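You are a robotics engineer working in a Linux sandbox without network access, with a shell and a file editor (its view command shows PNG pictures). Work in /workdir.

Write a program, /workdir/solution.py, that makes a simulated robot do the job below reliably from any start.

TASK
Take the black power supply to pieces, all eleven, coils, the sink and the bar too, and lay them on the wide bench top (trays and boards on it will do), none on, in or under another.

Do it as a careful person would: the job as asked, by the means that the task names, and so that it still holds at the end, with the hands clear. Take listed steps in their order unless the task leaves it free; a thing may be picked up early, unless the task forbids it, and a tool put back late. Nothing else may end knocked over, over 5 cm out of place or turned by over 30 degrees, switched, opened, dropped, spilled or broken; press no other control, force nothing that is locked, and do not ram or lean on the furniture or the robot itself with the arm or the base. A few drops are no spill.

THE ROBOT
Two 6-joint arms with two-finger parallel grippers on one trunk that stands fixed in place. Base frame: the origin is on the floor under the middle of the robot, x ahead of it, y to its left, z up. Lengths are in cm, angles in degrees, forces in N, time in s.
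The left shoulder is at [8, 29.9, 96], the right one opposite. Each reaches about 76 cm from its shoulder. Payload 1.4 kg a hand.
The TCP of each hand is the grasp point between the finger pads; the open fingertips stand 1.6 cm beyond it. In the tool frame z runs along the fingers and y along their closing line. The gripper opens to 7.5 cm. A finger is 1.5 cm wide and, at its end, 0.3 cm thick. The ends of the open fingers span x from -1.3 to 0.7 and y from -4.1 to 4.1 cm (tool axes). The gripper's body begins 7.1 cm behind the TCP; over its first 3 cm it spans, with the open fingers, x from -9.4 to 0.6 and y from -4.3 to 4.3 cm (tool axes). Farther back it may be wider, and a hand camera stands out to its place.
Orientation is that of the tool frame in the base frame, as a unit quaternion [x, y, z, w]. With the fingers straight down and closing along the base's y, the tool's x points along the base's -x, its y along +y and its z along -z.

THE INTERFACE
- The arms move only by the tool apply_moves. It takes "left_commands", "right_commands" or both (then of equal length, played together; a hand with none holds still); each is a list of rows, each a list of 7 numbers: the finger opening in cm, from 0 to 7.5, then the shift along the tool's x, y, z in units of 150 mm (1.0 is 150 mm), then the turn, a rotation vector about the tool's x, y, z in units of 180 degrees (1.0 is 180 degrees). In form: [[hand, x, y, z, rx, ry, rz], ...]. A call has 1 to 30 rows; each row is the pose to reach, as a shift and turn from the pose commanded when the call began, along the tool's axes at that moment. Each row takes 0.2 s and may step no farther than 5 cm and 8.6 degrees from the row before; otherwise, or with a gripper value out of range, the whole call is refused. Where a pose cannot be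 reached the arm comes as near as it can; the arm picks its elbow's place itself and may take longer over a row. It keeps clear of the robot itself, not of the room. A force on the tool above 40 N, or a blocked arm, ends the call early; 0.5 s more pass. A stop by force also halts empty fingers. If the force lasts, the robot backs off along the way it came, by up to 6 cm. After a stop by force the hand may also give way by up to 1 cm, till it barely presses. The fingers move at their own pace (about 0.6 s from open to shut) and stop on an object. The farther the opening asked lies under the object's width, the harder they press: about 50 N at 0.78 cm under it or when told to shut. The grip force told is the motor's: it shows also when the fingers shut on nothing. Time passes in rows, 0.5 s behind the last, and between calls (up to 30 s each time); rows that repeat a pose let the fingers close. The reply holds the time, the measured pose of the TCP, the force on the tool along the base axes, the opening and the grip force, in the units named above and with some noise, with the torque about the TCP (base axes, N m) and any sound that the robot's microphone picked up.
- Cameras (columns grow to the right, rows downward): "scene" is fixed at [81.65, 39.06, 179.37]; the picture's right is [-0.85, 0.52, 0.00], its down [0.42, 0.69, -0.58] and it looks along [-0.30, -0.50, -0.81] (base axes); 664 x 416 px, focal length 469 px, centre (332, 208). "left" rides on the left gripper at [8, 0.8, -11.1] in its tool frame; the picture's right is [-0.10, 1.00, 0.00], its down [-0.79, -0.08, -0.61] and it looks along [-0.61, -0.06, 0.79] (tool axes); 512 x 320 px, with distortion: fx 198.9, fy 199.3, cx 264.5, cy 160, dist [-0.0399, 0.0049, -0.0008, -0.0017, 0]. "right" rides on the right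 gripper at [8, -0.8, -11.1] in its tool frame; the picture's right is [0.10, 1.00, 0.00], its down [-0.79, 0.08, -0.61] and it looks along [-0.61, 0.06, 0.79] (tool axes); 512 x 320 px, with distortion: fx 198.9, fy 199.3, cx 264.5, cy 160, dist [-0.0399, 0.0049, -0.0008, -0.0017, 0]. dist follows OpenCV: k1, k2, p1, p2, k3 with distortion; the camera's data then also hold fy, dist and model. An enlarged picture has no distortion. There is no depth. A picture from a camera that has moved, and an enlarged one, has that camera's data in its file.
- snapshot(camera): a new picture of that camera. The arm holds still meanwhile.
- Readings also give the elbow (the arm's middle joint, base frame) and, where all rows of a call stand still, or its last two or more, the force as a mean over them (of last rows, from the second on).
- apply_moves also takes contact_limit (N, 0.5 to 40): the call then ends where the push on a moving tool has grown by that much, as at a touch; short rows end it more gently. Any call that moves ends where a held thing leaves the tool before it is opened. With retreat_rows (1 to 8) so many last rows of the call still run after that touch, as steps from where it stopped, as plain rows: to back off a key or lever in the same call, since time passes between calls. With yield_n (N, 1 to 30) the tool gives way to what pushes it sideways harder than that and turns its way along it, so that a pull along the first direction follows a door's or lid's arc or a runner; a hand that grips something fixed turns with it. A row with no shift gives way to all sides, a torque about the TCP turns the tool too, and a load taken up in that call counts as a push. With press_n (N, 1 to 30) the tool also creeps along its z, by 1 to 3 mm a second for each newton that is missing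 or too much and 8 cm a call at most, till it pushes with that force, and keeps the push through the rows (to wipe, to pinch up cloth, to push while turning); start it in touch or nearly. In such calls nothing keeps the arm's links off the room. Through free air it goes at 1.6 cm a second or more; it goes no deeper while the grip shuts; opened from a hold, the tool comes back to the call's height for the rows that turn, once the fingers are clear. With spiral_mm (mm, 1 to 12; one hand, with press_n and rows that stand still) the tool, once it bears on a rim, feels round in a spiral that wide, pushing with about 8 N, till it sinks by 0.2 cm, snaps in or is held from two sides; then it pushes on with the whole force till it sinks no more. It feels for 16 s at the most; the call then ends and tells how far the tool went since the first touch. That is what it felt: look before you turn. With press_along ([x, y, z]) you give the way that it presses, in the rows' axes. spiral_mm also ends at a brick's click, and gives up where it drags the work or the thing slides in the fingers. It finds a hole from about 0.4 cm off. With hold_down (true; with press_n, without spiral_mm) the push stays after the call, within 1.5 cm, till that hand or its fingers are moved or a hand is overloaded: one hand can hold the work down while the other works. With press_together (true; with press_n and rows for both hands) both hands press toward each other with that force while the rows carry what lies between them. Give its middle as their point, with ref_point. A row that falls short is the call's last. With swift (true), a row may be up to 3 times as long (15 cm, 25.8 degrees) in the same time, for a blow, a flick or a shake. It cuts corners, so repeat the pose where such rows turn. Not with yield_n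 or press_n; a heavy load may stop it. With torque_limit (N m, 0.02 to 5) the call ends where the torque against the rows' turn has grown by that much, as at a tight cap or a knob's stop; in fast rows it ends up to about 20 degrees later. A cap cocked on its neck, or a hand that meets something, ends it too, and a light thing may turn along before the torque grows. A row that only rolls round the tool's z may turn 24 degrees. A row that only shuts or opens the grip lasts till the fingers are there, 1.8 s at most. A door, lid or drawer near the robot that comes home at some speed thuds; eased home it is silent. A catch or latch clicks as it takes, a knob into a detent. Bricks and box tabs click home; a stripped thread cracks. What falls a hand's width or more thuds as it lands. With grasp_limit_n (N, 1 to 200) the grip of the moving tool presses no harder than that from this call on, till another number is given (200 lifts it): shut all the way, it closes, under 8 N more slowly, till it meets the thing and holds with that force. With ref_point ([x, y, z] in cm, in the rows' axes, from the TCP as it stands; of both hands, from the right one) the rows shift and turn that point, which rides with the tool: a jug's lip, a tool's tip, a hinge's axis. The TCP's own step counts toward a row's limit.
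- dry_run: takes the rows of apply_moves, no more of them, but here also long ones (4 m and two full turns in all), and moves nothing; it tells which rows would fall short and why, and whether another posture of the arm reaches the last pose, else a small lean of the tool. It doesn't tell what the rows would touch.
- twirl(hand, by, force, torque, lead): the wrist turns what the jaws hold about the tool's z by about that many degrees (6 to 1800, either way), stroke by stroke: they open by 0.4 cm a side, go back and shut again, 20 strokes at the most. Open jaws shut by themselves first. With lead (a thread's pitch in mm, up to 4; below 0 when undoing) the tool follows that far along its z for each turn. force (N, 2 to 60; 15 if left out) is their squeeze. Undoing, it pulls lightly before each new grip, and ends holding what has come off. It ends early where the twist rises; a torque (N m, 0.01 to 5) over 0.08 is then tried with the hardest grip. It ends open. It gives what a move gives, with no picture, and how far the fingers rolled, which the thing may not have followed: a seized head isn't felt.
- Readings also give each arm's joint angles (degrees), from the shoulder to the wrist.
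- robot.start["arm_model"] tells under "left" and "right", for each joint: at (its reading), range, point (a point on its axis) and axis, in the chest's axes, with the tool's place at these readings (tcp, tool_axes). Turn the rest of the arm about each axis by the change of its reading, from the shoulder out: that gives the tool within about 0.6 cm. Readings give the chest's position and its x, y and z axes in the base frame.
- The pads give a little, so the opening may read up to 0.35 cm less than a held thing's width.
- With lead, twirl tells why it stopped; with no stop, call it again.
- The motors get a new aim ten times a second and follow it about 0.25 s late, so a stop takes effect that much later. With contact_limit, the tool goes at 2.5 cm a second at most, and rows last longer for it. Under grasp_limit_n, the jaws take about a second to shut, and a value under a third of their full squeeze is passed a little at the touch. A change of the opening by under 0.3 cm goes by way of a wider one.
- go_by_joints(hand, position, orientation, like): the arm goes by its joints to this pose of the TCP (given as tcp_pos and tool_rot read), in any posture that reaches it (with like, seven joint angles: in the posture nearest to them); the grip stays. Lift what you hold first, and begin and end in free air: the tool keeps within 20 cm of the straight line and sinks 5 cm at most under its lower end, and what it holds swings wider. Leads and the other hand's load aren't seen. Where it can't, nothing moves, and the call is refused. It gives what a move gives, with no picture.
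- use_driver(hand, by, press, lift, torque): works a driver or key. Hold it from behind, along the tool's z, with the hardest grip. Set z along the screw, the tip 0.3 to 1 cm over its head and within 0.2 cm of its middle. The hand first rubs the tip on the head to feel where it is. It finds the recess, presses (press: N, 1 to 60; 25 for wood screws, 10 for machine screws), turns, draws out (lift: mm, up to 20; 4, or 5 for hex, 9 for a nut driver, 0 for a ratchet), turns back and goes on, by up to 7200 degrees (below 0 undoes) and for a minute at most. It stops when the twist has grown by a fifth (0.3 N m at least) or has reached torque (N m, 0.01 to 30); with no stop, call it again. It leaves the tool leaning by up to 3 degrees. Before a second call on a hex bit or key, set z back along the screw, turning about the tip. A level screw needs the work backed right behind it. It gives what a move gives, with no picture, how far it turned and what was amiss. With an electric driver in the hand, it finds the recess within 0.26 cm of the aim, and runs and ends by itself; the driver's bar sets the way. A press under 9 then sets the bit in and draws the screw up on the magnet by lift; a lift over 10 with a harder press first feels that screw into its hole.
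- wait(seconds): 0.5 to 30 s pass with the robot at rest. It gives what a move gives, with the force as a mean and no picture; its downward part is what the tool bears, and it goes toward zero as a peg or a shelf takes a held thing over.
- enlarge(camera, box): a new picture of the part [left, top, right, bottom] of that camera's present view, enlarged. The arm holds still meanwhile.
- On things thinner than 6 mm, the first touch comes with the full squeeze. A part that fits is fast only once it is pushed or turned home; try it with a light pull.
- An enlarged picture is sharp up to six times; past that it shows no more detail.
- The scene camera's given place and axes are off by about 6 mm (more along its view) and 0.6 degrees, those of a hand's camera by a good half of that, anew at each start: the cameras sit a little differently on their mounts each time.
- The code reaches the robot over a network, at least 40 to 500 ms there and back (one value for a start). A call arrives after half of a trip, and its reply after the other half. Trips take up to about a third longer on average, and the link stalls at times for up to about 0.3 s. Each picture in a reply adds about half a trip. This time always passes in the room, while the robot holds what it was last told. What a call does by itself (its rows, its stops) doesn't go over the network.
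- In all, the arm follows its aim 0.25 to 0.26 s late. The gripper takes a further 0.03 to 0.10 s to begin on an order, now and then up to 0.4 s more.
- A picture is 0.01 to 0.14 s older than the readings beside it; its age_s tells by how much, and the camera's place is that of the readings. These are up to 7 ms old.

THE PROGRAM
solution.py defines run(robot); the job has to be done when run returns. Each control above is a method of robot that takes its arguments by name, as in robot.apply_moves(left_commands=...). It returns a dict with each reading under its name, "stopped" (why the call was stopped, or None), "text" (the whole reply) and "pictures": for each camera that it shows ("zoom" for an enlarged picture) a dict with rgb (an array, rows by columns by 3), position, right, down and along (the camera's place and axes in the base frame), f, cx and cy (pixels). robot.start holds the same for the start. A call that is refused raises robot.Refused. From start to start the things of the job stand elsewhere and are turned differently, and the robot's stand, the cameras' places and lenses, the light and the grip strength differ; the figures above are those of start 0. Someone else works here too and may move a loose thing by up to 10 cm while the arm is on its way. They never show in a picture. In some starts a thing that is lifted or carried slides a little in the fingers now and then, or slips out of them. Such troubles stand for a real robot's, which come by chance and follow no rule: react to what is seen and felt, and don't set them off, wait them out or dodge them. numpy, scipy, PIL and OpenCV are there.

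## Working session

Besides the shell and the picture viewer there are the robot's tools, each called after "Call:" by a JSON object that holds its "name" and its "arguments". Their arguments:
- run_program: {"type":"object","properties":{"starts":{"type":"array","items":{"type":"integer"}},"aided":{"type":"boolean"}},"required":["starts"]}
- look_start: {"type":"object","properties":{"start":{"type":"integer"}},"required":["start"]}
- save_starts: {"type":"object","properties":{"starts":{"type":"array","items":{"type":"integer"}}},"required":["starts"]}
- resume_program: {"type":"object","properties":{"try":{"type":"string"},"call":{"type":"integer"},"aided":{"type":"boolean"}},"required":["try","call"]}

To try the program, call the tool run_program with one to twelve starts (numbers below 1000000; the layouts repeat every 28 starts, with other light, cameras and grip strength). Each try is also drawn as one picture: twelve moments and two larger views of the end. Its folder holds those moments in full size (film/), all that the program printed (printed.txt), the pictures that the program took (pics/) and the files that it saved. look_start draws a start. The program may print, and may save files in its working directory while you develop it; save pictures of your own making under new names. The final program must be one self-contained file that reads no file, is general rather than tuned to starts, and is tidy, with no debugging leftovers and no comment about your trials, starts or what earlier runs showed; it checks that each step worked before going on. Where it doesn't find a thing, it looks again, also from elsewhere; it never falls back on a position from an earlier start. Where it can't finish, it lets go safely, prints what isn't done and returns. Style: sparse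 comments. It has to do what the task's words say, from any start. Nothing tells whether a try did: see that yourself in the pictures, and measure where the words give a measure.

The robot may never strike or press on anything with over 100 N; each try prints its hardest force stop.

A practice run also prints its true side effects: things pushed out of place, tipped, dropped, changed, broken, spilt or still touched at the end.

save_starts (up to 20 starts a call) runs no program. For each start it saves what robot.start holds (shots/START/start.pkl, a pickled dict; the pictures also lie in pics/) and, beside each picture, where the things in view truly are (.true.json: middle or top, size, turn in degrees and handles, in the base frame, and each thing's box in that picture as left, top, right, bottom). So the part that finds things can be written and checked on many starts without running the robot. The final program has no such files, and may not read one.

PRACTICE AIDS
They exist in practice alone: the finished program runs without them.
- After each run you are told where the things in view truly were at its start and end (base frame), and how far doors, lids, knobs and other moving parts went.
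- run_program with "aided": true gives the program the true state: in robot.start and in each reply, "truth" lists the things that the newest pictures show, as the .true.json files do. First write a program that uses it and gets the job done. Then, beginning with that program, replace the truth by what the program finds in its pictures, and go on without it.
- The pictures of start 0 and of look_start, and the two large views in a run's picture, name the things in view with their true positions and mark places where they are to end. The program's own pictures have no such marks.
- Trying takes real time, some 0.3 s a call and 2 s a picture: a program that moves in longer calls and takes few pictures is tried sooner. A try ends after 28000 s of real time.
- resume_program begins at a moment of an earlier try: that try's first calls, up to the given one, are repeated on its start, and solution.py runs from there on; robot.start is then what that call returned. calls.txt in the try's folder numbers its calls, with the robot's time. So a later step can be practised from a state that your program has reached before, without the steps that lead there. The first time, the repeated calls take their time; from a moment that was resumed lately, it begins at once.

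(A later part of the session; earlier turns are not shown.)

View /workdir/viz/a.png

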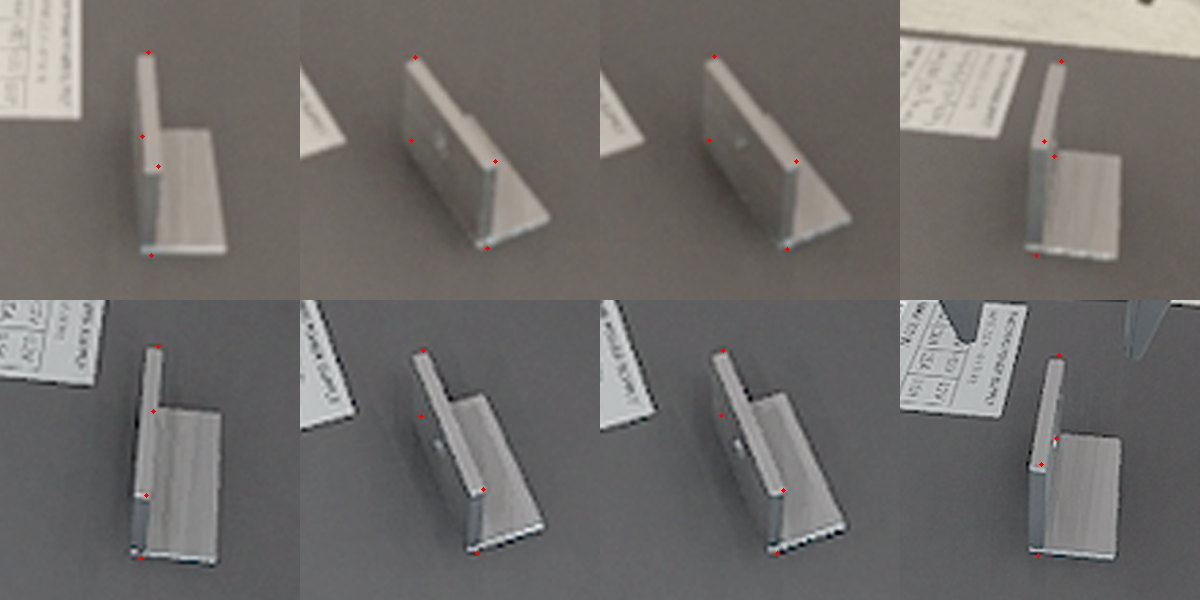

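```bash
cd /workdir && wc -l src/*.py dev/hooks2.py && cat src/a_core.py
```

```text
  432 src/a_core.py
  212 src/b_vision.py
   73 src/c_bench.py
  543 src/d_job.py
   62 dev/hooks2.py
 1322 total
"""Takes the black power supply to pieces and lays the pieces apart on the bench."""
import cv2
import numpy as np
from scipy.ndimage import map_coordinates
from scipy.spatial.transform import Rotation

BENCH_Z = 76.0
UP = np.array([0.0, 0.0, 1.0])
JOINTS = [0, 1, 3, 4, 5, 6]
LIMITS = np.array([[-148, 173], [-88, 118], [2, 175], [-88, 88], [2, 178], [-118, 118]], float)
UPPER_ARM, FOREARM, WRIST_LINK, ELBOW_BEND = 26.4, 25.223, 7.4, 13.76
WRIST = np.array([-4.4, 0.0, -16.63])
STIFFNESS = np.array([80.0, 80, 80, 40, 15, 10])
FLIP = np.diag([-1.0, 1.0, -1.0])
TIP = np.array([0.0, 0.0, 1.65])
PAD = np.array([0.0, 0.0, 1.0])
FREE_AIR = 88.3


class Trouble(Exception):
    pass


def rot(axis, deg):
    a = np.radians(np.asarray(deg, float))
    i, j = (axis + 1) % 3, (axis + 2) % 3
    m = np.zeros(a.shape + (3, 3))
    m[..., axis, axis] = 1
    m[..., i, i] = m[..., j, j] = np.cos(a)
    m[..., j, i] = np.sin(a)
    m[..., i, j] = -np.sin(a)
    return m


def rz(deg):
    return rot(2, deg)


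def from_rv(deg):
    return Rotation.from_rotvec(deg, degrees=True).as_matrix()


def to_rv(m):
    return Rotation.from_matrix(m).as_rotvec(degrees=True)


def mv(m, v):
    return np.einsum("...ij,...j->...i", m, v)


def tr(m):
    return np.swapaxes(m, -1, -2)


def wrap(deg):
    return (deg + 180) % 360 - 180


def norm(v):
    return np.linalg.norm(v, axis=-1)


def lattice(*spans):
    axes = [np.linspace(a, b, n) for a, b, n in spans]
    return np.stack(np.meshgrid(*axes), -1).reshape(-1, len(axes))


def corners(box):
    return lattice(*[(a, b, 2) for a, b in np.reshape(box, (3, 2))])


def box_axes(box):
    """The edge directions and lengths of a box given by its corners."""
    edges = box[[2, 4, 1]] - box[0]
    return edges / norm(edges)[:, None], norm(edges)


def clearance(points, boxes):
    least = points[..., 2].min(-1) - BENCH_Z
    for box in boxes:
        axes, size = box_axes(box)
        d = np.abs((points - box.mean(0)) @ axes.T) - size / 2
        least = np.minimum(least, (norm(np.maximum(d, 0)) + np.minimum(d.max(-1), 0)).min(-1))
    return least


def hand(yaw, lean=0.0, roll=0.0):
    """Fingers down, camera behind them; lean swings the tips ahead."""
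    return rz(yaw) @ rot(1, -np.asarray(lean, float)) @ FLIP @ rz(roll)


def hand_points(opening, step=1.3):
    """Points on the fingers, the gripper's body and the camera, in the tool's frame."""
    points = []
    for h in np.arange(0, 6.6, step / 1.6):
        back = np.interp(h, (0, 5, 6.5), (-0.7, -4.9, -9.4))
        thick = np.interp(h, (0, 2.8, 6.9), (0.3, 0.75, 2.1))
        for x in np.linspace(back, 0.6, 2 + int(-back / step / 1.5)):
            points += [(x, s * (opening / 2 + t), TIP[2] - h) for s in (-1, 1) for t in (0, thick)]
    return np.vstack([points, lattice((-9.4, 0.6, 6), (-4.3, 4.3, 5), (-7.1, -7.1, 1)),
                      lattice((6.8, 10.3, 3), (-2.1, 2.1, 3), (-13.8, -10, 2))])


OPEN_HAND = hand_points(7.5, 4)


def lowest(p, R):
    return p[..., 2] + (R[..., 2, :] @ OPEN_HAND.T).min(-1)


def forward(q, sign):
    turn = rz(-sign * q[..., 0])
    a = np.radians(np.stack([q[..., 1], q[..., 1] + q[..., 2] - ELBOW_BEND, q[..., 1:4].sum(-1)], -1))
    links = np.array([UPPER_ARM, FOREARM, WRIST_LINK])
    wrist = turn[..., 0] * (2 + np.sin(a) @ links)[..., None] + UP * (np.cos(a) @ links)[..., None]
    R = (turn @ rot(1, q[..., 1:4].sum(-1) - 180) @ rot(0, sign * (q[..., 4] - 90))
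         @ rz(sign * q[..., 5]) @ FLIP)
    return wrist + [6, 30 * sign, 96] - R @ WRIST, R


def inverse(p, R, sign):
    """Joint angles, and how many degrees they keep from their limits (below 0: out of reach)."""
    w = p + R @ WRIST - [6, 30 * sign, 96]
    azimuth = np.degrees(np.arctan2(w[..., 1], w[..., 0]))
    m = rz(-azimuth) @ R @ FLIP
    pitch = np.degrees(np.arctan2(m[..., 0, 2], m[..., 2, 2]))
    tilt = np.degrees(np.arcsin(np.clip(-m[..., 1, 2], -1, 1)))
    roll = np.degrees(np.arctan2(m[..., 1, 0], m[..., 1, 1]))
    r = norm(w[..., :2]) - 2 + WRIST_LINK * np.sin(np.radians(pitch))
    h = w[..., 2] + WRIST_LINK * np.cos(np.radians(pitch))
    cos = (r * r + h * h - UPPER_ARM ** 2 - FOREARM ** 2) / (2 * UPPER_ARM * FOREARM)
    bend = np.arccos(np.clip(cos, -1, 1))
    q1 = np.degrees(np.arctan2(r, h) - np.arctan2(FOREARM * np.sin(bend), UPPER_ARM + FOREARM * np.cos(bend)))
    q2 = np.degrees(bend) + ELBOW_BEND
    q = np.stack([-sign * azimuth, q1, q2, pitch + 180 - q1 - q2, 90 + sign * tilt, sign * roll], -1)
    margin = np.minimum(q - LIMITS[:, 0], LIMITS[:, 1] - q).min(-1)
    return q, np.minimum(margin, np.where(cos < 1, np.degrees(bend), 100 * (1 - cos)) - 22)


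def braced(p, R, sign, force):
    """The pose to command so that the soft arm, held at p, R, pushes with this force."""
    q = inverse(p, R, sign)[0]
    p0, R0 = forward(q, sign)
    levers = (forward(q + 0.1 * np.eye(6), sign)[0] - p0) / np.radians(0.1) / 100
    p1, R1 = forward(q + np.degrees(levers @ force / STIFFNESS), sign)
    return p + p1 - p0, R1 @ R0.T @ R


class Camera:
    """A picture and the pose it was taken from: x_camera = R (x - c)."""

    def __init__(self, pic, R=None, c=None):
        self.pic = pic
        self.f = pic["f"]
        self.centre = np.array([pic["cx"], pic["cy"]]) - 0.5
        if R is None:
            u, _, v = np.linalg.svd(np.array([pic["right"], pic["down"], pic["along"]]))
            R, c = u @ v, np.array(pic["position"], float)
        self.R, self.c = R, c

    def project(self, x):
        v = (np.asarray(x) - self.c) @ self.R.T
        return self.f * v[..., :2] / np.maximum(v[..., 2:], 0.5) + self.centre

    def ray(self, u):
        d = (np.asarray(u, float) - self.centre) / self.f
        return np.concatenate([d, np.ones(d.shape[:-1] + (1,))], -1) @ self.R

    def hit(self, u, z):
        d = self.ray(u)
        return self.c + d * (z - self.c[2]) / d[..., 2:]

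    def into(self, R, t):
        return Camera(self.pic, self.R @ R, R.T @ (self.c - t))

    def inside(self, u, border=0):
        h, w = self.pic["rgb"].shape[:2]
        return ((u >= border) & (u <= [w - 1 - border, h - 1 - border])).all(-1)

    def flatten(self, image, z, x0, y0, nx, ny, step):
        """The image as it lies on the level plane z; columns run along x, rows along y."""
        x, y = np.meshgrid(x0 + step * np.arange(nx), y0 + step * np.arange(ny))
        u = self.project(np.dstack([x, y, np.full_like(x, z)])).astype(np.float32)
        return cv2.remap(image, u[..., 0], u[..., 1], cv2.INTER_LINEAR), self.inside(u)


# Errors of one arm: joint zeros, shift and turn of its base, turn of its camera,
# and a shift and turn that hold only near the present posture.
ARM_SPREAD = np.array([1.2, 1.2, 1.2, 3.5, 2.0, 2.0] + [1.2] * 3 + [0.6] * 3 + [0.4] * 3
                      + [0.1] * 3 + [0.2] * 3)
FINGER_TIP = np.array([0.55, 0.0, 1.68])


class Filter:
    """Kalman filter over both arms' errors and the supply's x, y and yaw."""

    def __init__(self):
        self.x = np.zeros(45)
        self.P = np.diag(np.r_[ARM_SPREAD, ARM_SPREAD, 3, 3, 10] ** 2)

    @property
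    def supply(self):
        return rz(self.x[44]), np.array([self.x[42], self.x[43], BENCH_Z])

    def loosen_supply(self, cm, deg):
        self.P[42:, 42:] += np.diag([cm, cm, deg]) ** 2

    def forget_local(self, arm, travel):
        k = np.arange(15, 21) + arm.first
        keep = np.exp(-travel / 15)
        self.x[k] *= keep
        self.P[k] *= keep
        self.P[:, k] *= keep
        self.P[k, k] += (1 - keep ** 2) * ARM_SPREAD[15:] ** 2

    def predict(self, arm, pic, x=None):
        """The camera in the supply's frame, and its Jacobian (shift in cm, turn in degrees)."""
        xs = (self.x if x is None else x) + np.vstack([np.zeros(45), 0.01 * np.eye(45)])
        R, c = arm.camera_pose(pic, xs[:, arm.first:arm.first + 21])
        turn = rz(xs[:, 44])
        c = mv(tr(turn), c - np.c_[xs[:, 42:44], np.full(46, BENCH_Z)])
        R = R @ turn
        return Camera(pic, R[0], c[0]), np.c_[c[1:] - c[0], to_rv(tr(R[1:]) @ R[0])].T / 0.01

    def surprise(self, arm, seen, noise):
        cam, J = self.predict(arm, seen.pic)
        e = np.r_[seen.c - cam.c, to_rv(seen.R.T @ cam.R)]
        return e @ np.linalg.solve(J @ self.P @ J.T + noise, e)

    def update(self, arm, seen, noise):
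        x = self.x
        for _ in range(3):
            cam, J = self.predict(arm, seen.pic, x)
            e = np.r_[seen.c - cam.c, to_rv(seen.R.T @ cam.R)] + J @ (x - self.x)
            gain = self.P @ J.T @ np.linalg.inv(J @ self.P @ J.T + noise)
            x = self.x + gain @ e
        self.x = x
        self.P = self.P - gain @ J @ self.P
        self.P = (self.P + self.P.T) / 2


class Arm:
    """One arm, moved in true bench coordinates through the filter's model of its errors."""

    def __init__(self, robot, name, belief):
        self.robot, self.name, self.belief = robot, name, belief
        self.sign = s = 1 if name == "left" else -1
        self.first = 0 if s > 0 else 21
        self.reply = robot.start
        self.cmd = self.read()
        self.opening = 7.5
        self.cam_at = np.array([8.04, 0.78 * s, -11.07])
        u, _, v = np.linalg.svd([[-0.0972 * s, 0.9953, 0], [-0.787, -0.077 * s, -0.612],
                                 [-0.6091, -0.0593 * s, 0.7909]])
        self.cam_axes = u @ v
        self.tip_seen = self.cam_axes @ (FINGER_TIP - self.cam_at)

    def get(self, key):
        return np.array(self.reply[self.name + "_" + key], float)

    def read(self):
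        return self.get("tcp_pos"), Rotation.from_quat(self.get("tool_rot")).as_matrix()

    @property
    def errors(self):
        return self.belief.x[self.first:self.first + 21]

    @property
    def width(self):
        return float(self.get("grip_width"))

    def true(self, p, R, e=None):
        e = self.errors if e is None else e
        q = inverse(p, R, self.sign)[0]
        p0, R0 = forward(q, self.sign)
        p1, R1 = forward(q + e[..., :6], self.sign)
        base, turn = np.array([6, 30 * self.sign, 96]), from_rv(e[..., 9:12])
        p = mv(turn, p1 + p - p0 - base) + base + e[..., 6:9] + e[..., 15:18]
        return p, from_rv(e[..., 18:21]) @ turn @ R1 @ tr(R0) @ R

    def to_read(self, p, R):
        rp, rR = p, R
        for _ in range(4):
            tp, tR = self.true(rp, rR)
            rp, rR = rp + p - tp, from_rv(to_rv(R @ tr(tR) @ rR))
        return rp, rR

    def pose(self):
        return self.true(*self.read())

    def aim(self):
        return self.true(*self.cmd)

    def margin(self, p, R):
        return inverse(*self.to_read(p, R), self.sign)[1]

    def mounted(self, p, R, e=None):
        e = self.errors if e is None else e
        axes = self.cam_axes @ from_rv(e[..., 12:15])
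        return axes @ tr(R), p + mv(R, FINGER_TIP - mv(tr(axes), self.tip_seen))

    def tool_in(self, pic, e=None):
        cam = Camera(pic)
        R = cam.R.T @ self.cam_axes
        return self.true(cam.c - R @ self.cam_at, R, e)

    def camera_pose(self, pic, e=None):
        return self.mounted(*self.tool_in(pic, e), e)

    def pixels(self, points, p, R):
        """Where points would lie in the whole picture, were the hand at p, R."""
        axes, c = self.mounted(p, R)
        v = (points - c[..., None, :]) @ tr(axes)
        return 199 * v[..., :2] / np.maximum(v[..., 2:], 0.5) + [264.5, 160]

    def enlarge(self, box):
        box = [int(round(v)) for v in box]
        return self.robot.enlarge(camera=self.name, box=box)["pictures"]["zoom"]

    def photo(self, points, border=8):
        u = np.clip(self.pixels(np.asarray(points, float), *self.pose()), 0, [512, 320])
        low, high = u.min(0) - border, u.max(0) + border
        half = np.clip(((high - low) / [3.2, 2]).max(), 27, 160) * np.array([1.6, 1])
        middle = np.clip((low + high) / 2, half, [512, 320] - half)
        pic = self.enlarge(np.r_[middle - half, middle + half])
        return Camera(pic, *self.camera_pose(pic))

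    def bearing(self, p):
        return np.degrees(np.arctan2(p[..., 1] - 30 * self.sign, p[..., 0] - 6))

    def leaned(self, p, R):
        """R, leaned away from the shoulder as far as it takes to reach p."""
        axis = -rz(self.bearing(p))[:, 1]
        options = from_rv(np.arange(0, 41, 2)[:, None] * axis) @ R
        margins = self.margin(np.tile(p, (len(options), 1)), options)
        return options[np.argmax(margins >= min(3, margins.max()))]

    def viewpoint(self, target, distance, swing=0):
        """A pose that shows the target clear of the fingers, from as steeply above as can be reached."""
        tilts, turn = np.arange(10, 71, 3), self.bearing(target) + swing
        R = hand(turn, tilts - 16)
        p = target + distance * (rz(turn) @ rot(1, -tilts))[..., 2] - R @ self.cam_at
        p[:, 2] += np.maximum(FREE_AIR + 1 - lowest(p, R), 0)
        margins = self.margin(p, R)
        if margins.max() < 8 and abs(swing) > 10:
            return self.viewpoint(target, distance, swing * 0.6)
        best = np.argmax(margins >= min(8, margins.max()))
        return p[best], R[best]

    def play(self, ps, Rs, opening=None, **options):
        """Runs poses given as readings; returns why it stopped early, or None."""
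        if inverse(ps, Rs, self.sign)[1].min() < min(-8, inverse(*self.cmd, self.sign)[1]):
            raise Trouble(f"the {self.name} arm cannot reach there")
        if opening is not None:
            self.opening = float(np.clip(opening, 0, 7.5))
        for i in range(0, len(ps), 30):
            p0, R0 = self.cmd
            p, R = ps[i:i + 30], Rs[i:i + 30]
            rows = np.c_[np.full(len(p), self.opening), (p - p0) @ R0 / 15, to_rv(R0.T @ R) / 180]
            self.reply = self.robot.apply_moves(**{self.name + "_commands": rows.tolist()}, **options)
            self.cmd = p[-1], R[-1]
            self.belief.forget_local(self, norm(p[-1] - p0) + norm(to_rv(R0.T @ R[-1])) / 5)
            if self.reply["stopped"]:
                self.cmd = self.read()
                return self.reply["stopped"]
        return None

    def move(self, way, opening=None, step=2.5, turn=8.0, hold=0, **options):
        """Straight lines through the true poses in way; a third item sets that leg's step."""
        p0, R0 = self.cmd
        ps, Rs = [], []
        for leg in way:
            p, R = self.to_read(np.asarray(leg[0], float), leg[1])
            rv = to_rv(R0.T @ R)
            n = int(max(norm(p - p0) / (leg[2] if len(leg) > 2 else step), norm(rv) / turn)) + 1
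            t = np.arange(1, n + 1)[:, None] / n
            ps += list(p0 + t * (p - p0))
            Rs += list(R0 @ from_rv(t * rv))
            p0, R0 = p, R
        return self.play(np.array(ps + [p0] * hold), np.array(Rs + [R0] * hold), opening, **options)

    def shift(self, by, **options):
        p, R = self.aim()
        return self.move([(p + by, R)], **options)

    def rise(self):
        p, R = self.aim()
        lacking = FREE_AIR - lowest(p, R)
        if lacking > 0.4:
            top = p + lacking * UP
            self.move([(p + min(lacking, 5) * UP, self.leaned(p + min(lacking, 5) * UP, R), 1.5),
                       (top, self.leaned(top, R))])

    def travel(self, p, R, opening=None):
        """The empty hand goes by the joints, above all that stands on the bench."""
        self.rise()
        start = inverse(*self.cmd, self.sign)[0]
        end, margin = inverse(*self.to_read(np.asarray(p, float), R), self.sign)
        if margin < -2:
            raise Trouble(f"the {self.name} arm cannot reach there")
        q = np.linspace(start, end, 200)
        ps, Rs = forward(q, self.sign)
        low = lowest(ps, Rs)
        sag = np.maximum(min(low[0], low[-1]) - low, 0)
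        q[:, 1] -= np.degrees(sag / norm(ps[:, :2] - [6, 30 * self.sign]))
        ps, Rs = forward(q, self.sign)
        steps = np.maximum(norm(np.diff(ps, axis=0)) / 4.5, norm(to_rv(tr(Rs[:-1]) @ Rs[1:])) / 14)
        length = np.r_[0, np.cumsum(steps + 1e-6)]
        t = np.linspace(0, 1, int(length[-1] * 1.1) + 3)[1:]
        rows = np.minimum(np.searchsorted(length, length[-1] * (t - np.sin(2 * np.pi * t) / 14)), 199)
        if self.play(ps[rows], Rs[rows], opening, swift=True):
            raise Trouble(f"the {self.name} arm was stopped on its way")

    def grip(self, opening, rows=1, **options):
        return self.play(np.array([self.cmd[0]] * rows), np.array([self.cmd[1]] * rows), opening, **options)

    def settle(self, p, R, within=0.1, tries=2):
        """Works off what friction and sag leave between the hand and p, R."""
        goal = self.to_read(np.asarray(p, float), R)
        for _ in range(tries):
            at = self.read()
            miss, twist = goal[0] - at[0], to_rv(goal[1] @ at[1].T)
            if norm(miss) < within and norm(twist) < 1:
                break
            miss, twist = miss / max(1, norm(miss) / 1.5), twist / max(1, norm(twist) / 5)
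            if self.play((self.cmd[0] + miss)[None], (from_rv(twist) @ self.cmd[1])[None]):
                break
        return norm(goal[0] - self.read()[0])

    def lag(self):
        """How far the hand hangs under its command."""
        return self.cmd[0][2] - self.read()[0][2]
```

```bash
cd /workdir && cat src/b_vision.py src/c_bench.py
```

```text
def brightness(pic):
    return cv2.GaussianBlur(np.sqrt(pic["rgb"].astype(np.float32).mean(2) / 255), (0, 0), 0.6)


def outline(x0, x1, y0, y1, z, sign=0):
    c = np.array([(x0, y0, z), (x1, y0, z), (x1, y1, z), (x0, y1, z)], float)
    return [(c[i], c[(i + 1) % 4], sign) for i in range(4)]


def dots(edges, step=0.25):
    """Points along edges, with their direction and the sign of the step in brightness."""
    points, along, signs = [], [], []
    for a, b, sign in edges:
        a, b = np.array(a, float), np.array(b, float)
        n = max(2, int(norm(b - a) / step))
        points += list(a + (np.arange(n)[:, None] + 0.5) / n * (b - a))
        along += [(b - a) / norm(b - a)] * n
        signs += [sign] * n
    return np.array(points), np.array(along), np.array(signs)


def seek_edges(cam, image, model, reach, least=0.035):
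    points, along, signs = model
    u = cam.project(points)
    d = cam.project(points + 0.05 * along) - u
    d /= norm(d)[:, None] + 1e-9
    n = np.c_[-d[:, 1], d[:, 0]]
    s = np.arange(-reach - 1, reach + 1.01, 0.5)
    line = u[:, None] + s[:, None] * n[:, None]
    profile = sum(map_coordinates(image, np.moveaxis(line + k * d[:, None], 2, 0)[::-1], order=1, mode="nearest")
                  for k in (-1, 0, 1)) / 3
    slope, s = profile[:, 2:] - profile[:, :-2], s[1:-1]
    slope = np.where(signs[:, None] == 0, np.abs(slope), slope * signs[:, None])
    j = np.clip(np.argmax(slope * np.exp(-0.3 * (s / reach) ** 2), 1), 1, len(s) - 2)
    a, b, c = (slope[np.arange(len(j)), j + k] for k in (-1, 0, 1))
    off = s[j] + 0.5 * np.clip(0.5 * (a - c) / np.minimum(a - 2 * b + c, -1e-6), -1, 1)
    return u + off[:, None] * n, n, (b > least) & cam.inside(u, 2)


def fit_edges(cam, image, model, spread, reaches=(12, 6, 3, 2, 2), least=0.035):
    """Moves the camera till the model's edges meet the picture's; gives the fit's information too."""
    points, start, prior = model[0], cam, np.linalg.inv(spread)
    for reach in reaches:
        found, n, ok = seek_edges(cam, image, model, reach, least)
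        scale = max(0.4, reach / 4)
        for _ in range(5):
            v = (points - cam.c) @ cam.R.T
            miss = ((cam.project(points) - found) * n).sum(1)
            a = np.c_[n, -(n * v[:, :2]).sum(1) / v[:, 2]] * cam.f / v[:, 2:] @ cam.R
            J = np.c_[-a, np.radians(np.cross(a, points - cam.c))]
            w = ok / (1 + (miss / scale) ** 2) ** 2 / (2 * scale) ** 2
            info = J.T @ (J * w[:, None])
            e = np.r_[cam.c - start.c, to_rv(cam.R.T @ start.R)]
            d = -np.linalg.solve(info + prior, J.T @ (w * miss) + prior @ e)
            cam = Camera(cam.pic, cam.R @ from_rv(d[3:]).T, cam.c + d[:3])
    miss = ((cam.project(points) - found) * n).sum(1)
    return cam, ok & (np.abs(miss) < 0.9), info


# The supply's own frame: origin under its middle, the fan's wall toward -y.
HOOD_TOP = 8.4
RATING = (-6.7, -2.08, -5.5, -1.28)
SCRAP = (2.16, 6.22, 3.29, 4.74)
HOOD_EDGES = dots(outline(-7.5, 7.5, -7, 7, HOOD_TOP, 1) + outline(*RATING, HOOD_TOP, -1)
                  + outline(*SCRAP, HOOD_TOP, -1))
HOOD = (-7.5, 7.5, -7, 7, 0.3, 10.6)
SHELL = (-7.5, 7.5, -7, 7, 0, HOOD_TOP)
SCREWS = {"near screw": (5.0, -6.2), "far screw": (-5.0, 6.2)}
CHASSIS = [(-7.25, 7.25, -7, 7, 0, 0.2), (-7.25, 7.25, 6.8, 7, 0, 8.25), (1.1, 7.25, -7, -6.8, 0, 8.25),
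           (-7.25, 1.1, -7, -6.8, 0, 1), (4.2, 5.8, -6.8, -5.6, 8.05, 8.25), (-5.8, -4.2, 5.6, 6.8, 8.05, 8.25)]
PIECES = {
    "fan": [(-6.9, 0.9, -6.65, -4.35, 0.2, 8.15)],
    "bar": [(2.35, 6.25, -4.7, -2.5, 5.1, 6.5)],
    "sink": [(3.6, 4.8, -0.6, 4.6, 1, 5.8)],
    "coils": [(1.85, 4.25, -5.4, -1.8, 1.4, 5.1), (4.35, 6.75, -5.4, -1.8, 1.4, 5.1)],
    "core": [(2.35, 6.25, -4.7, -2.5, 0.2, 1.4), (2.4, 3.6, -4.7, -2.5, 1.4, 5.1), (5, 6.2, -4.7, -2.5, 1.4, 5.1)],
    "board": [(-6.8, 6.8, -1.4, 5.4, 0.84, 1), (-1.7, 1.7, 1.4, 2.6, 1, 4.1), (-1.3, 1.3, 0.4, 3.6, 1.4, 3.7)],
}
CAPS = [(-5.1, 0.6), (-5.1, 3.4)]


def bounds(boxes):
    b = np.reshape(boxes, (-1, 3, 2))
    return np.c_[b[..., 0].min(0), b[..., 1].max(0)].ravel()


def silhouette(box, c):
    b, edges = np.reshape(box, (3, 2)), []
    facing = np.c_[c < b[:, 0], c > b[:, 1]]
    for k, s, t in np.ndindex(3, 2, 2):
        i, j = (k + 1) % 3, (k + 2) % 3
        if facing[i, s] != facing[j, t]:
            e = np.zeros((2, 3))
            e[:, k], e[:, i], e[:, j] = b[k], b[i, s], b[j, t]
            edges.append((e[0], e[1], 0))
    return edges


def hidden(points, c, boxes):
    b = np.reshape(boxes, (-1, 1, 3, 2)) + [0.03, -0.03]
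    t = (b - points[:, :, None]) / (c - points + 1e-9)[:, :, None]
    return (np.maximum(t.min(-1).max(-1), 0) < t.max(-1).min(-1)).any(0)


def ring(x, y, z, r):
    a = np.linspace(0, 2 * np.pi, 15)
    p = np.c_[x + r * np.cos(a), y + r * np.sin(a), np.full(15, z)]
    return [(p[i], p[i + 1], 0) for i in range(14)]


class Shape:
    """Boxes whose outlines show, further lines on them, and boxes that only hide."""

    def __init__(self, boxes, lines=(), screens=()):
        self.boxes, self.lines, self.screens = list(boxes), list(lines), list(screens)

    def edges(self, c, step=0.25):
        model = dots(sum((silhouette(b, c) for b in self.boxes), self.lines), step)
        shown = ~hidden(model[0], c, self.boxes + self.screens)
        return tuple(v[shown] for v in model)


def open_supply(names):
    shape = Shape(CHASSIS + [b for n in names for b in PIECES[n]])
    if "board" in names:
        shape.lines = [e for x, y in CAPS for e in ring(x, y, 4.4, 0.75)]
        shape.screens = [(x - 0.9, x + 0.9, y - 0.9, y + 0.9, 1, 4.35) for x, y in CAPS]
    return shape


def edge_maps(pic, spread):
    """Strength of the picture's edges in eight directions, spread by so many pixels."""
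    rgb = cv2.GaussianBlur(np.sqrt(pic["rgb"].astype(np.float32) / 255), (0, 0), 1.0)
    gx, gy = cv2.Sobel(rgb, -1, 1, 0) / 8, cv2.Sobel(rgb, -1, 0, 1) / 8
    channel = np.argmax(gx ** 2 + gy ** 2, 2)[..., None]
    gx, gy = (np.take_along_axis(g, channel, 2)[..., 0] for g in (gx, gy))
    strength, angle = np.clip((np.hypot(gx, gy) - 0.008) / 0.02, 0, 1), np.arctan2(gy, gx)
    n, maps = 2 * int(max(spread, 1)) + 1, []
    for a in np.arange(8) * np.pi / 8:
        e = (strength * np.clip(np.cos(2 * (angle - a)) * 4 - 3, 0, 1)).astype(np.float32)
        maps.append(cv2.blur(cv2.dilate(cv2.blur(e, (3, 3)), np.ones((n, n))), (n, n)))
    return np.array(maps) - 0.5 * np.mean(maps, 0)


def match_shape(cam, shape, reach, turns, step):
    """Slides and turns the shape on its level till it fits best; gives the camera in its frame."""
    maps = edge_maps(cam.pic, step * cam.f / norm(cam.c - 4 * UP) / 2)
    span = (-reach, reach, 2 * int(reach / step) + 1)
    shifts, best = lattice(span, span, (0, 0, 1)), (-1, cam)
    for turn in turns:
        c = cam.into(rz(turn), np.zeros(3))
        points, along, _ = shape.edges(c.c, 0.8)
        d = c.project(points + 0.05 * along) - c.project(points)
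        direction = np.round(np.arctan2(d[:, 1], d[:, 0]) / np.pi * 8 + 4).astype(int) % 8
        v = ((points - c.c) @ c.R.T).astype(np.float32) + (shifts @ c.R.T).astype(np.float32)[:, None]
        u = c.f * v[..., :2] / np.maximum(v[..., 2:], 0.5) + c.centre
        seen = c.inside(u)
        u = np.where(seen[..., None], u + 0.5, 0).astype(np.int32)
        scores = np.where(seen, maps[direction, u[..., 1], u[..., 0]], 0.1).mean(1)
        if scores.max() > best[0]:
            best = scores.max(), c.into(np.eye(3), shifts[scores.argmax()])
    return best


def match_hood(cam, image, reach, turns, step=0.15):
    n, m = int(6.8 / step), int(reach / step)
    x, y = np.meshgrid(*[np.arange(-n, n + 1) * step] * 2)
    pattern = np.zeros(x.shape, np.float32)
    for x0, x1, y0, y1 in (RATING, SCRAP):
        pattern[(x > x0) & (x < x1) & (y > y0) & (y < y1)] = 1
    best = (-1, cam)
    for turn in turns:
        turned = cam.into(rz(turn), np.zeros(3))
        flat, seen = turned.flatten(image, HOOD_TOP, *[-(n + m) * step] * 2, *[2 * (n + m) + 1] * 2, step)
        flat[~seen] = 0.4
        _, score, _, at = cv2.minMaxLoc(cv2.matchTemplate(flat, pattern, cv2.TM_CCOEFF_NORMED))
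        if score > best[0]:
            best = score, turned.into(np.eye(3), np.r_[(np.array(at) - m) * step, 0])
    return best


def find_tip(cam, image, guess):
    """Pixel of a dark fingertip against the bare bench, or None."""
    x0, y0 = (cam.project(guess) - [30, 26]).astype(int)
    part = cv2.resize(image[y0:y0 + 70, x0:x0 + 60], None, fx=4, fy=4, interpolation=cv2.INTER_CUBIC)
    dark, light = np.percentile(part, [5, 70])
    _, labels = cv2.connectedComponents((part < (dark + light) / 2).astype(np.uint8))
    if light - dark < 0.15 or not labels[-1].any():
        return None
    finger = labels == np.bincount(labels[-1][labels[-1] > 0]).argmax()
    widths = finger.sum(1)
    top = np.argmax(widths >= 12)
    if not 8 < top < 200 or widths[top + 20] > 70 or widths[top + 60] > 130:
        return None
    return np.array([x0 + (np.nonzero(finger[top + 6:top + 14])[1].mean() + 0.5) / 4, y0 + top / 4]) - 0.5


def measure_tips(arm, pic):
    """The point midway between the open fingertips, in the camera's axes."""
    cam, image = Camera(pic, arm.cam_axes, arm.cam_at), brightness(pic)
    half = np.array([0, arm.width / 2 + 0.17, 0])
    tips = [find_tip(cam, image, FINGER_TIP + s * half) for s in (-1, 1)]
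    if tips[0] is None or tips[1] is None:
        return None
    a, b = cam.ray(tips)
    reach, left_over = np.linalg.lstsq(np.c_[-a, b], 2 * half, rcond=None)[:2]
    middle = (reach[0] * a + reach[1] * b) / 2
    if left_over[0] > 0.25 ** 2 or norm(middle + cam.c - FINGER_TIP) > 1.5:
        return None
    return arm.cam_axes @ middle


class Bench:
    """A map of the bench top: where it is bare, and what has been laid on it."""
    X0, Y0, STEP = 10.0, -80.0, 0.5

    def __init__(self):
        x, y = np.meshgrid(self.X0 + self.STEP * np.arange(170), self.Y0 + self.STEP * np.arange(320))
        self.cells = np.dstack([x, y, np.full_like(x, BENCH_Z)])
        self.bare = np.zeros(x.shape, bool)
        self.seen = np.zeros(x.shape, bool)
        self.top = np.zeros(x.shape, bool)
        self.edge = None
        self.laid = {}

    def index(self, points):
        return np.round((points[..., :2] - [self.X0, self.Y0]) / self.STEP).astype(np.int32)

    def at(self, grid, points):
        i = np.clip(self.index(points), 0, np.array(grid.shape[::-1]) - 1)
        return grid[i[..., 1], i[..., 0]]

    def cover(self, points):
        mask = np.zeros(self.bare.shape, np.uint8)
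        return cv2.fillConvexPoly(mask, cv2.convexHull(self.index(points)), 1) > 0

    def distance(self, mask):
        return cv2.distanceTransform((~mask).astype(np.uint8), cv2.DIST_L2, 5) * self.STEP

    def add_view(self, cam, known):
        """Takes in a whole picture of a hand camera, but for its fingers and the known things."""
        rgb = cv2.GaussianBlur(cam.pic["rgb"].astype(np.float32), (0, 0), 1.2)
        flat, shown = cam.flatten(rgb, BENCH_Z, self.X0, self.Y0, *self.bare.shape[::-1], self.STEP)
        u = cam.project(self.cells)
        shown &= (u[..., 1] < 118) | (np.abs(u[..., 0] - 266) > 75 + 1.1 * (u[..., 1] - 118))
        shown &= norm(self.cells - cam.c) < 1.65 * (cam.c[2] - BENCH_Z)
        for points in known:
            shown &= self.distance(self.cover(np.vstack([points, cam.hit(cam.project(points), BENCH_Z)]))) > 1.5
        light = flat.mean(2)
        usual = np.median(flat[shown & (light >= np.percentile(light[shown], 85))], 0)
        share = flat / usual
        bare = shown & (share.mean(2) > 0.68) & (np.ptp(share, axis=2) < 0.16 * share.mean(2))
        bare = np.where(shown, bare, self.bare).astype(np.uint8)
        count, labels = cv2.connectedComponents(cv2.morphologyEx(bare, cv2.MORPH_OPEN, np.ones((5, 5))))
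        sure = self.bare & ~shown | shown & (share.mean(2) > 0.9)
        bench = np.bincount(labels[sure], minlength=count) > 200
        bench[0] = False
        self.bare[shown] = bench[labels[shown]]
        self.seen |= shown
        if not self.bare.any():
            raise Trouble("no bare bench is in sight")
        self.top = self.cover(self.cells[self.bare])
        rows = np.nonzero(self.bare.any(1))[0]
        first = self.bare[rows].argmax(1)
        shows = self.seen[rows, first - 1] & self.seen[rows, first - 5] & (first < self.top[rows].argmax(1) + 3)
        if shows.sum() > 25:
            self.edge = np.median(self.cells[0, first[shows], 0])

    def room(self, known):
        """How far each cell lies from other things, and from the rim that is left empty."""
        inner = cv2.erode(self.top.astype(np.uint8), np.ones((27, 9))) > 0
        taken = ~(self.bare & inner) | (self.cells[..., 0] > self.edge + 32)
        for points in known:
            taken |= self.cover(points)
        return self.distance(taken)

    def heights(self, known):
        height = np.where(self.top & ~self.bare | (self.cells[..., 0] > self.edge + 32), BENCH_Z + 10, 0)
        for points in known:
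            height = np.where(self.distance(self.cover(points)) <= 1.5, 0, height)
        for points in known:
            height = np.maximum(height, self.cover(points) * (points[:, 2].max() + 1))
        return cv2.dilate(height.astype(np.float32), np.ones((5, 5)))
```

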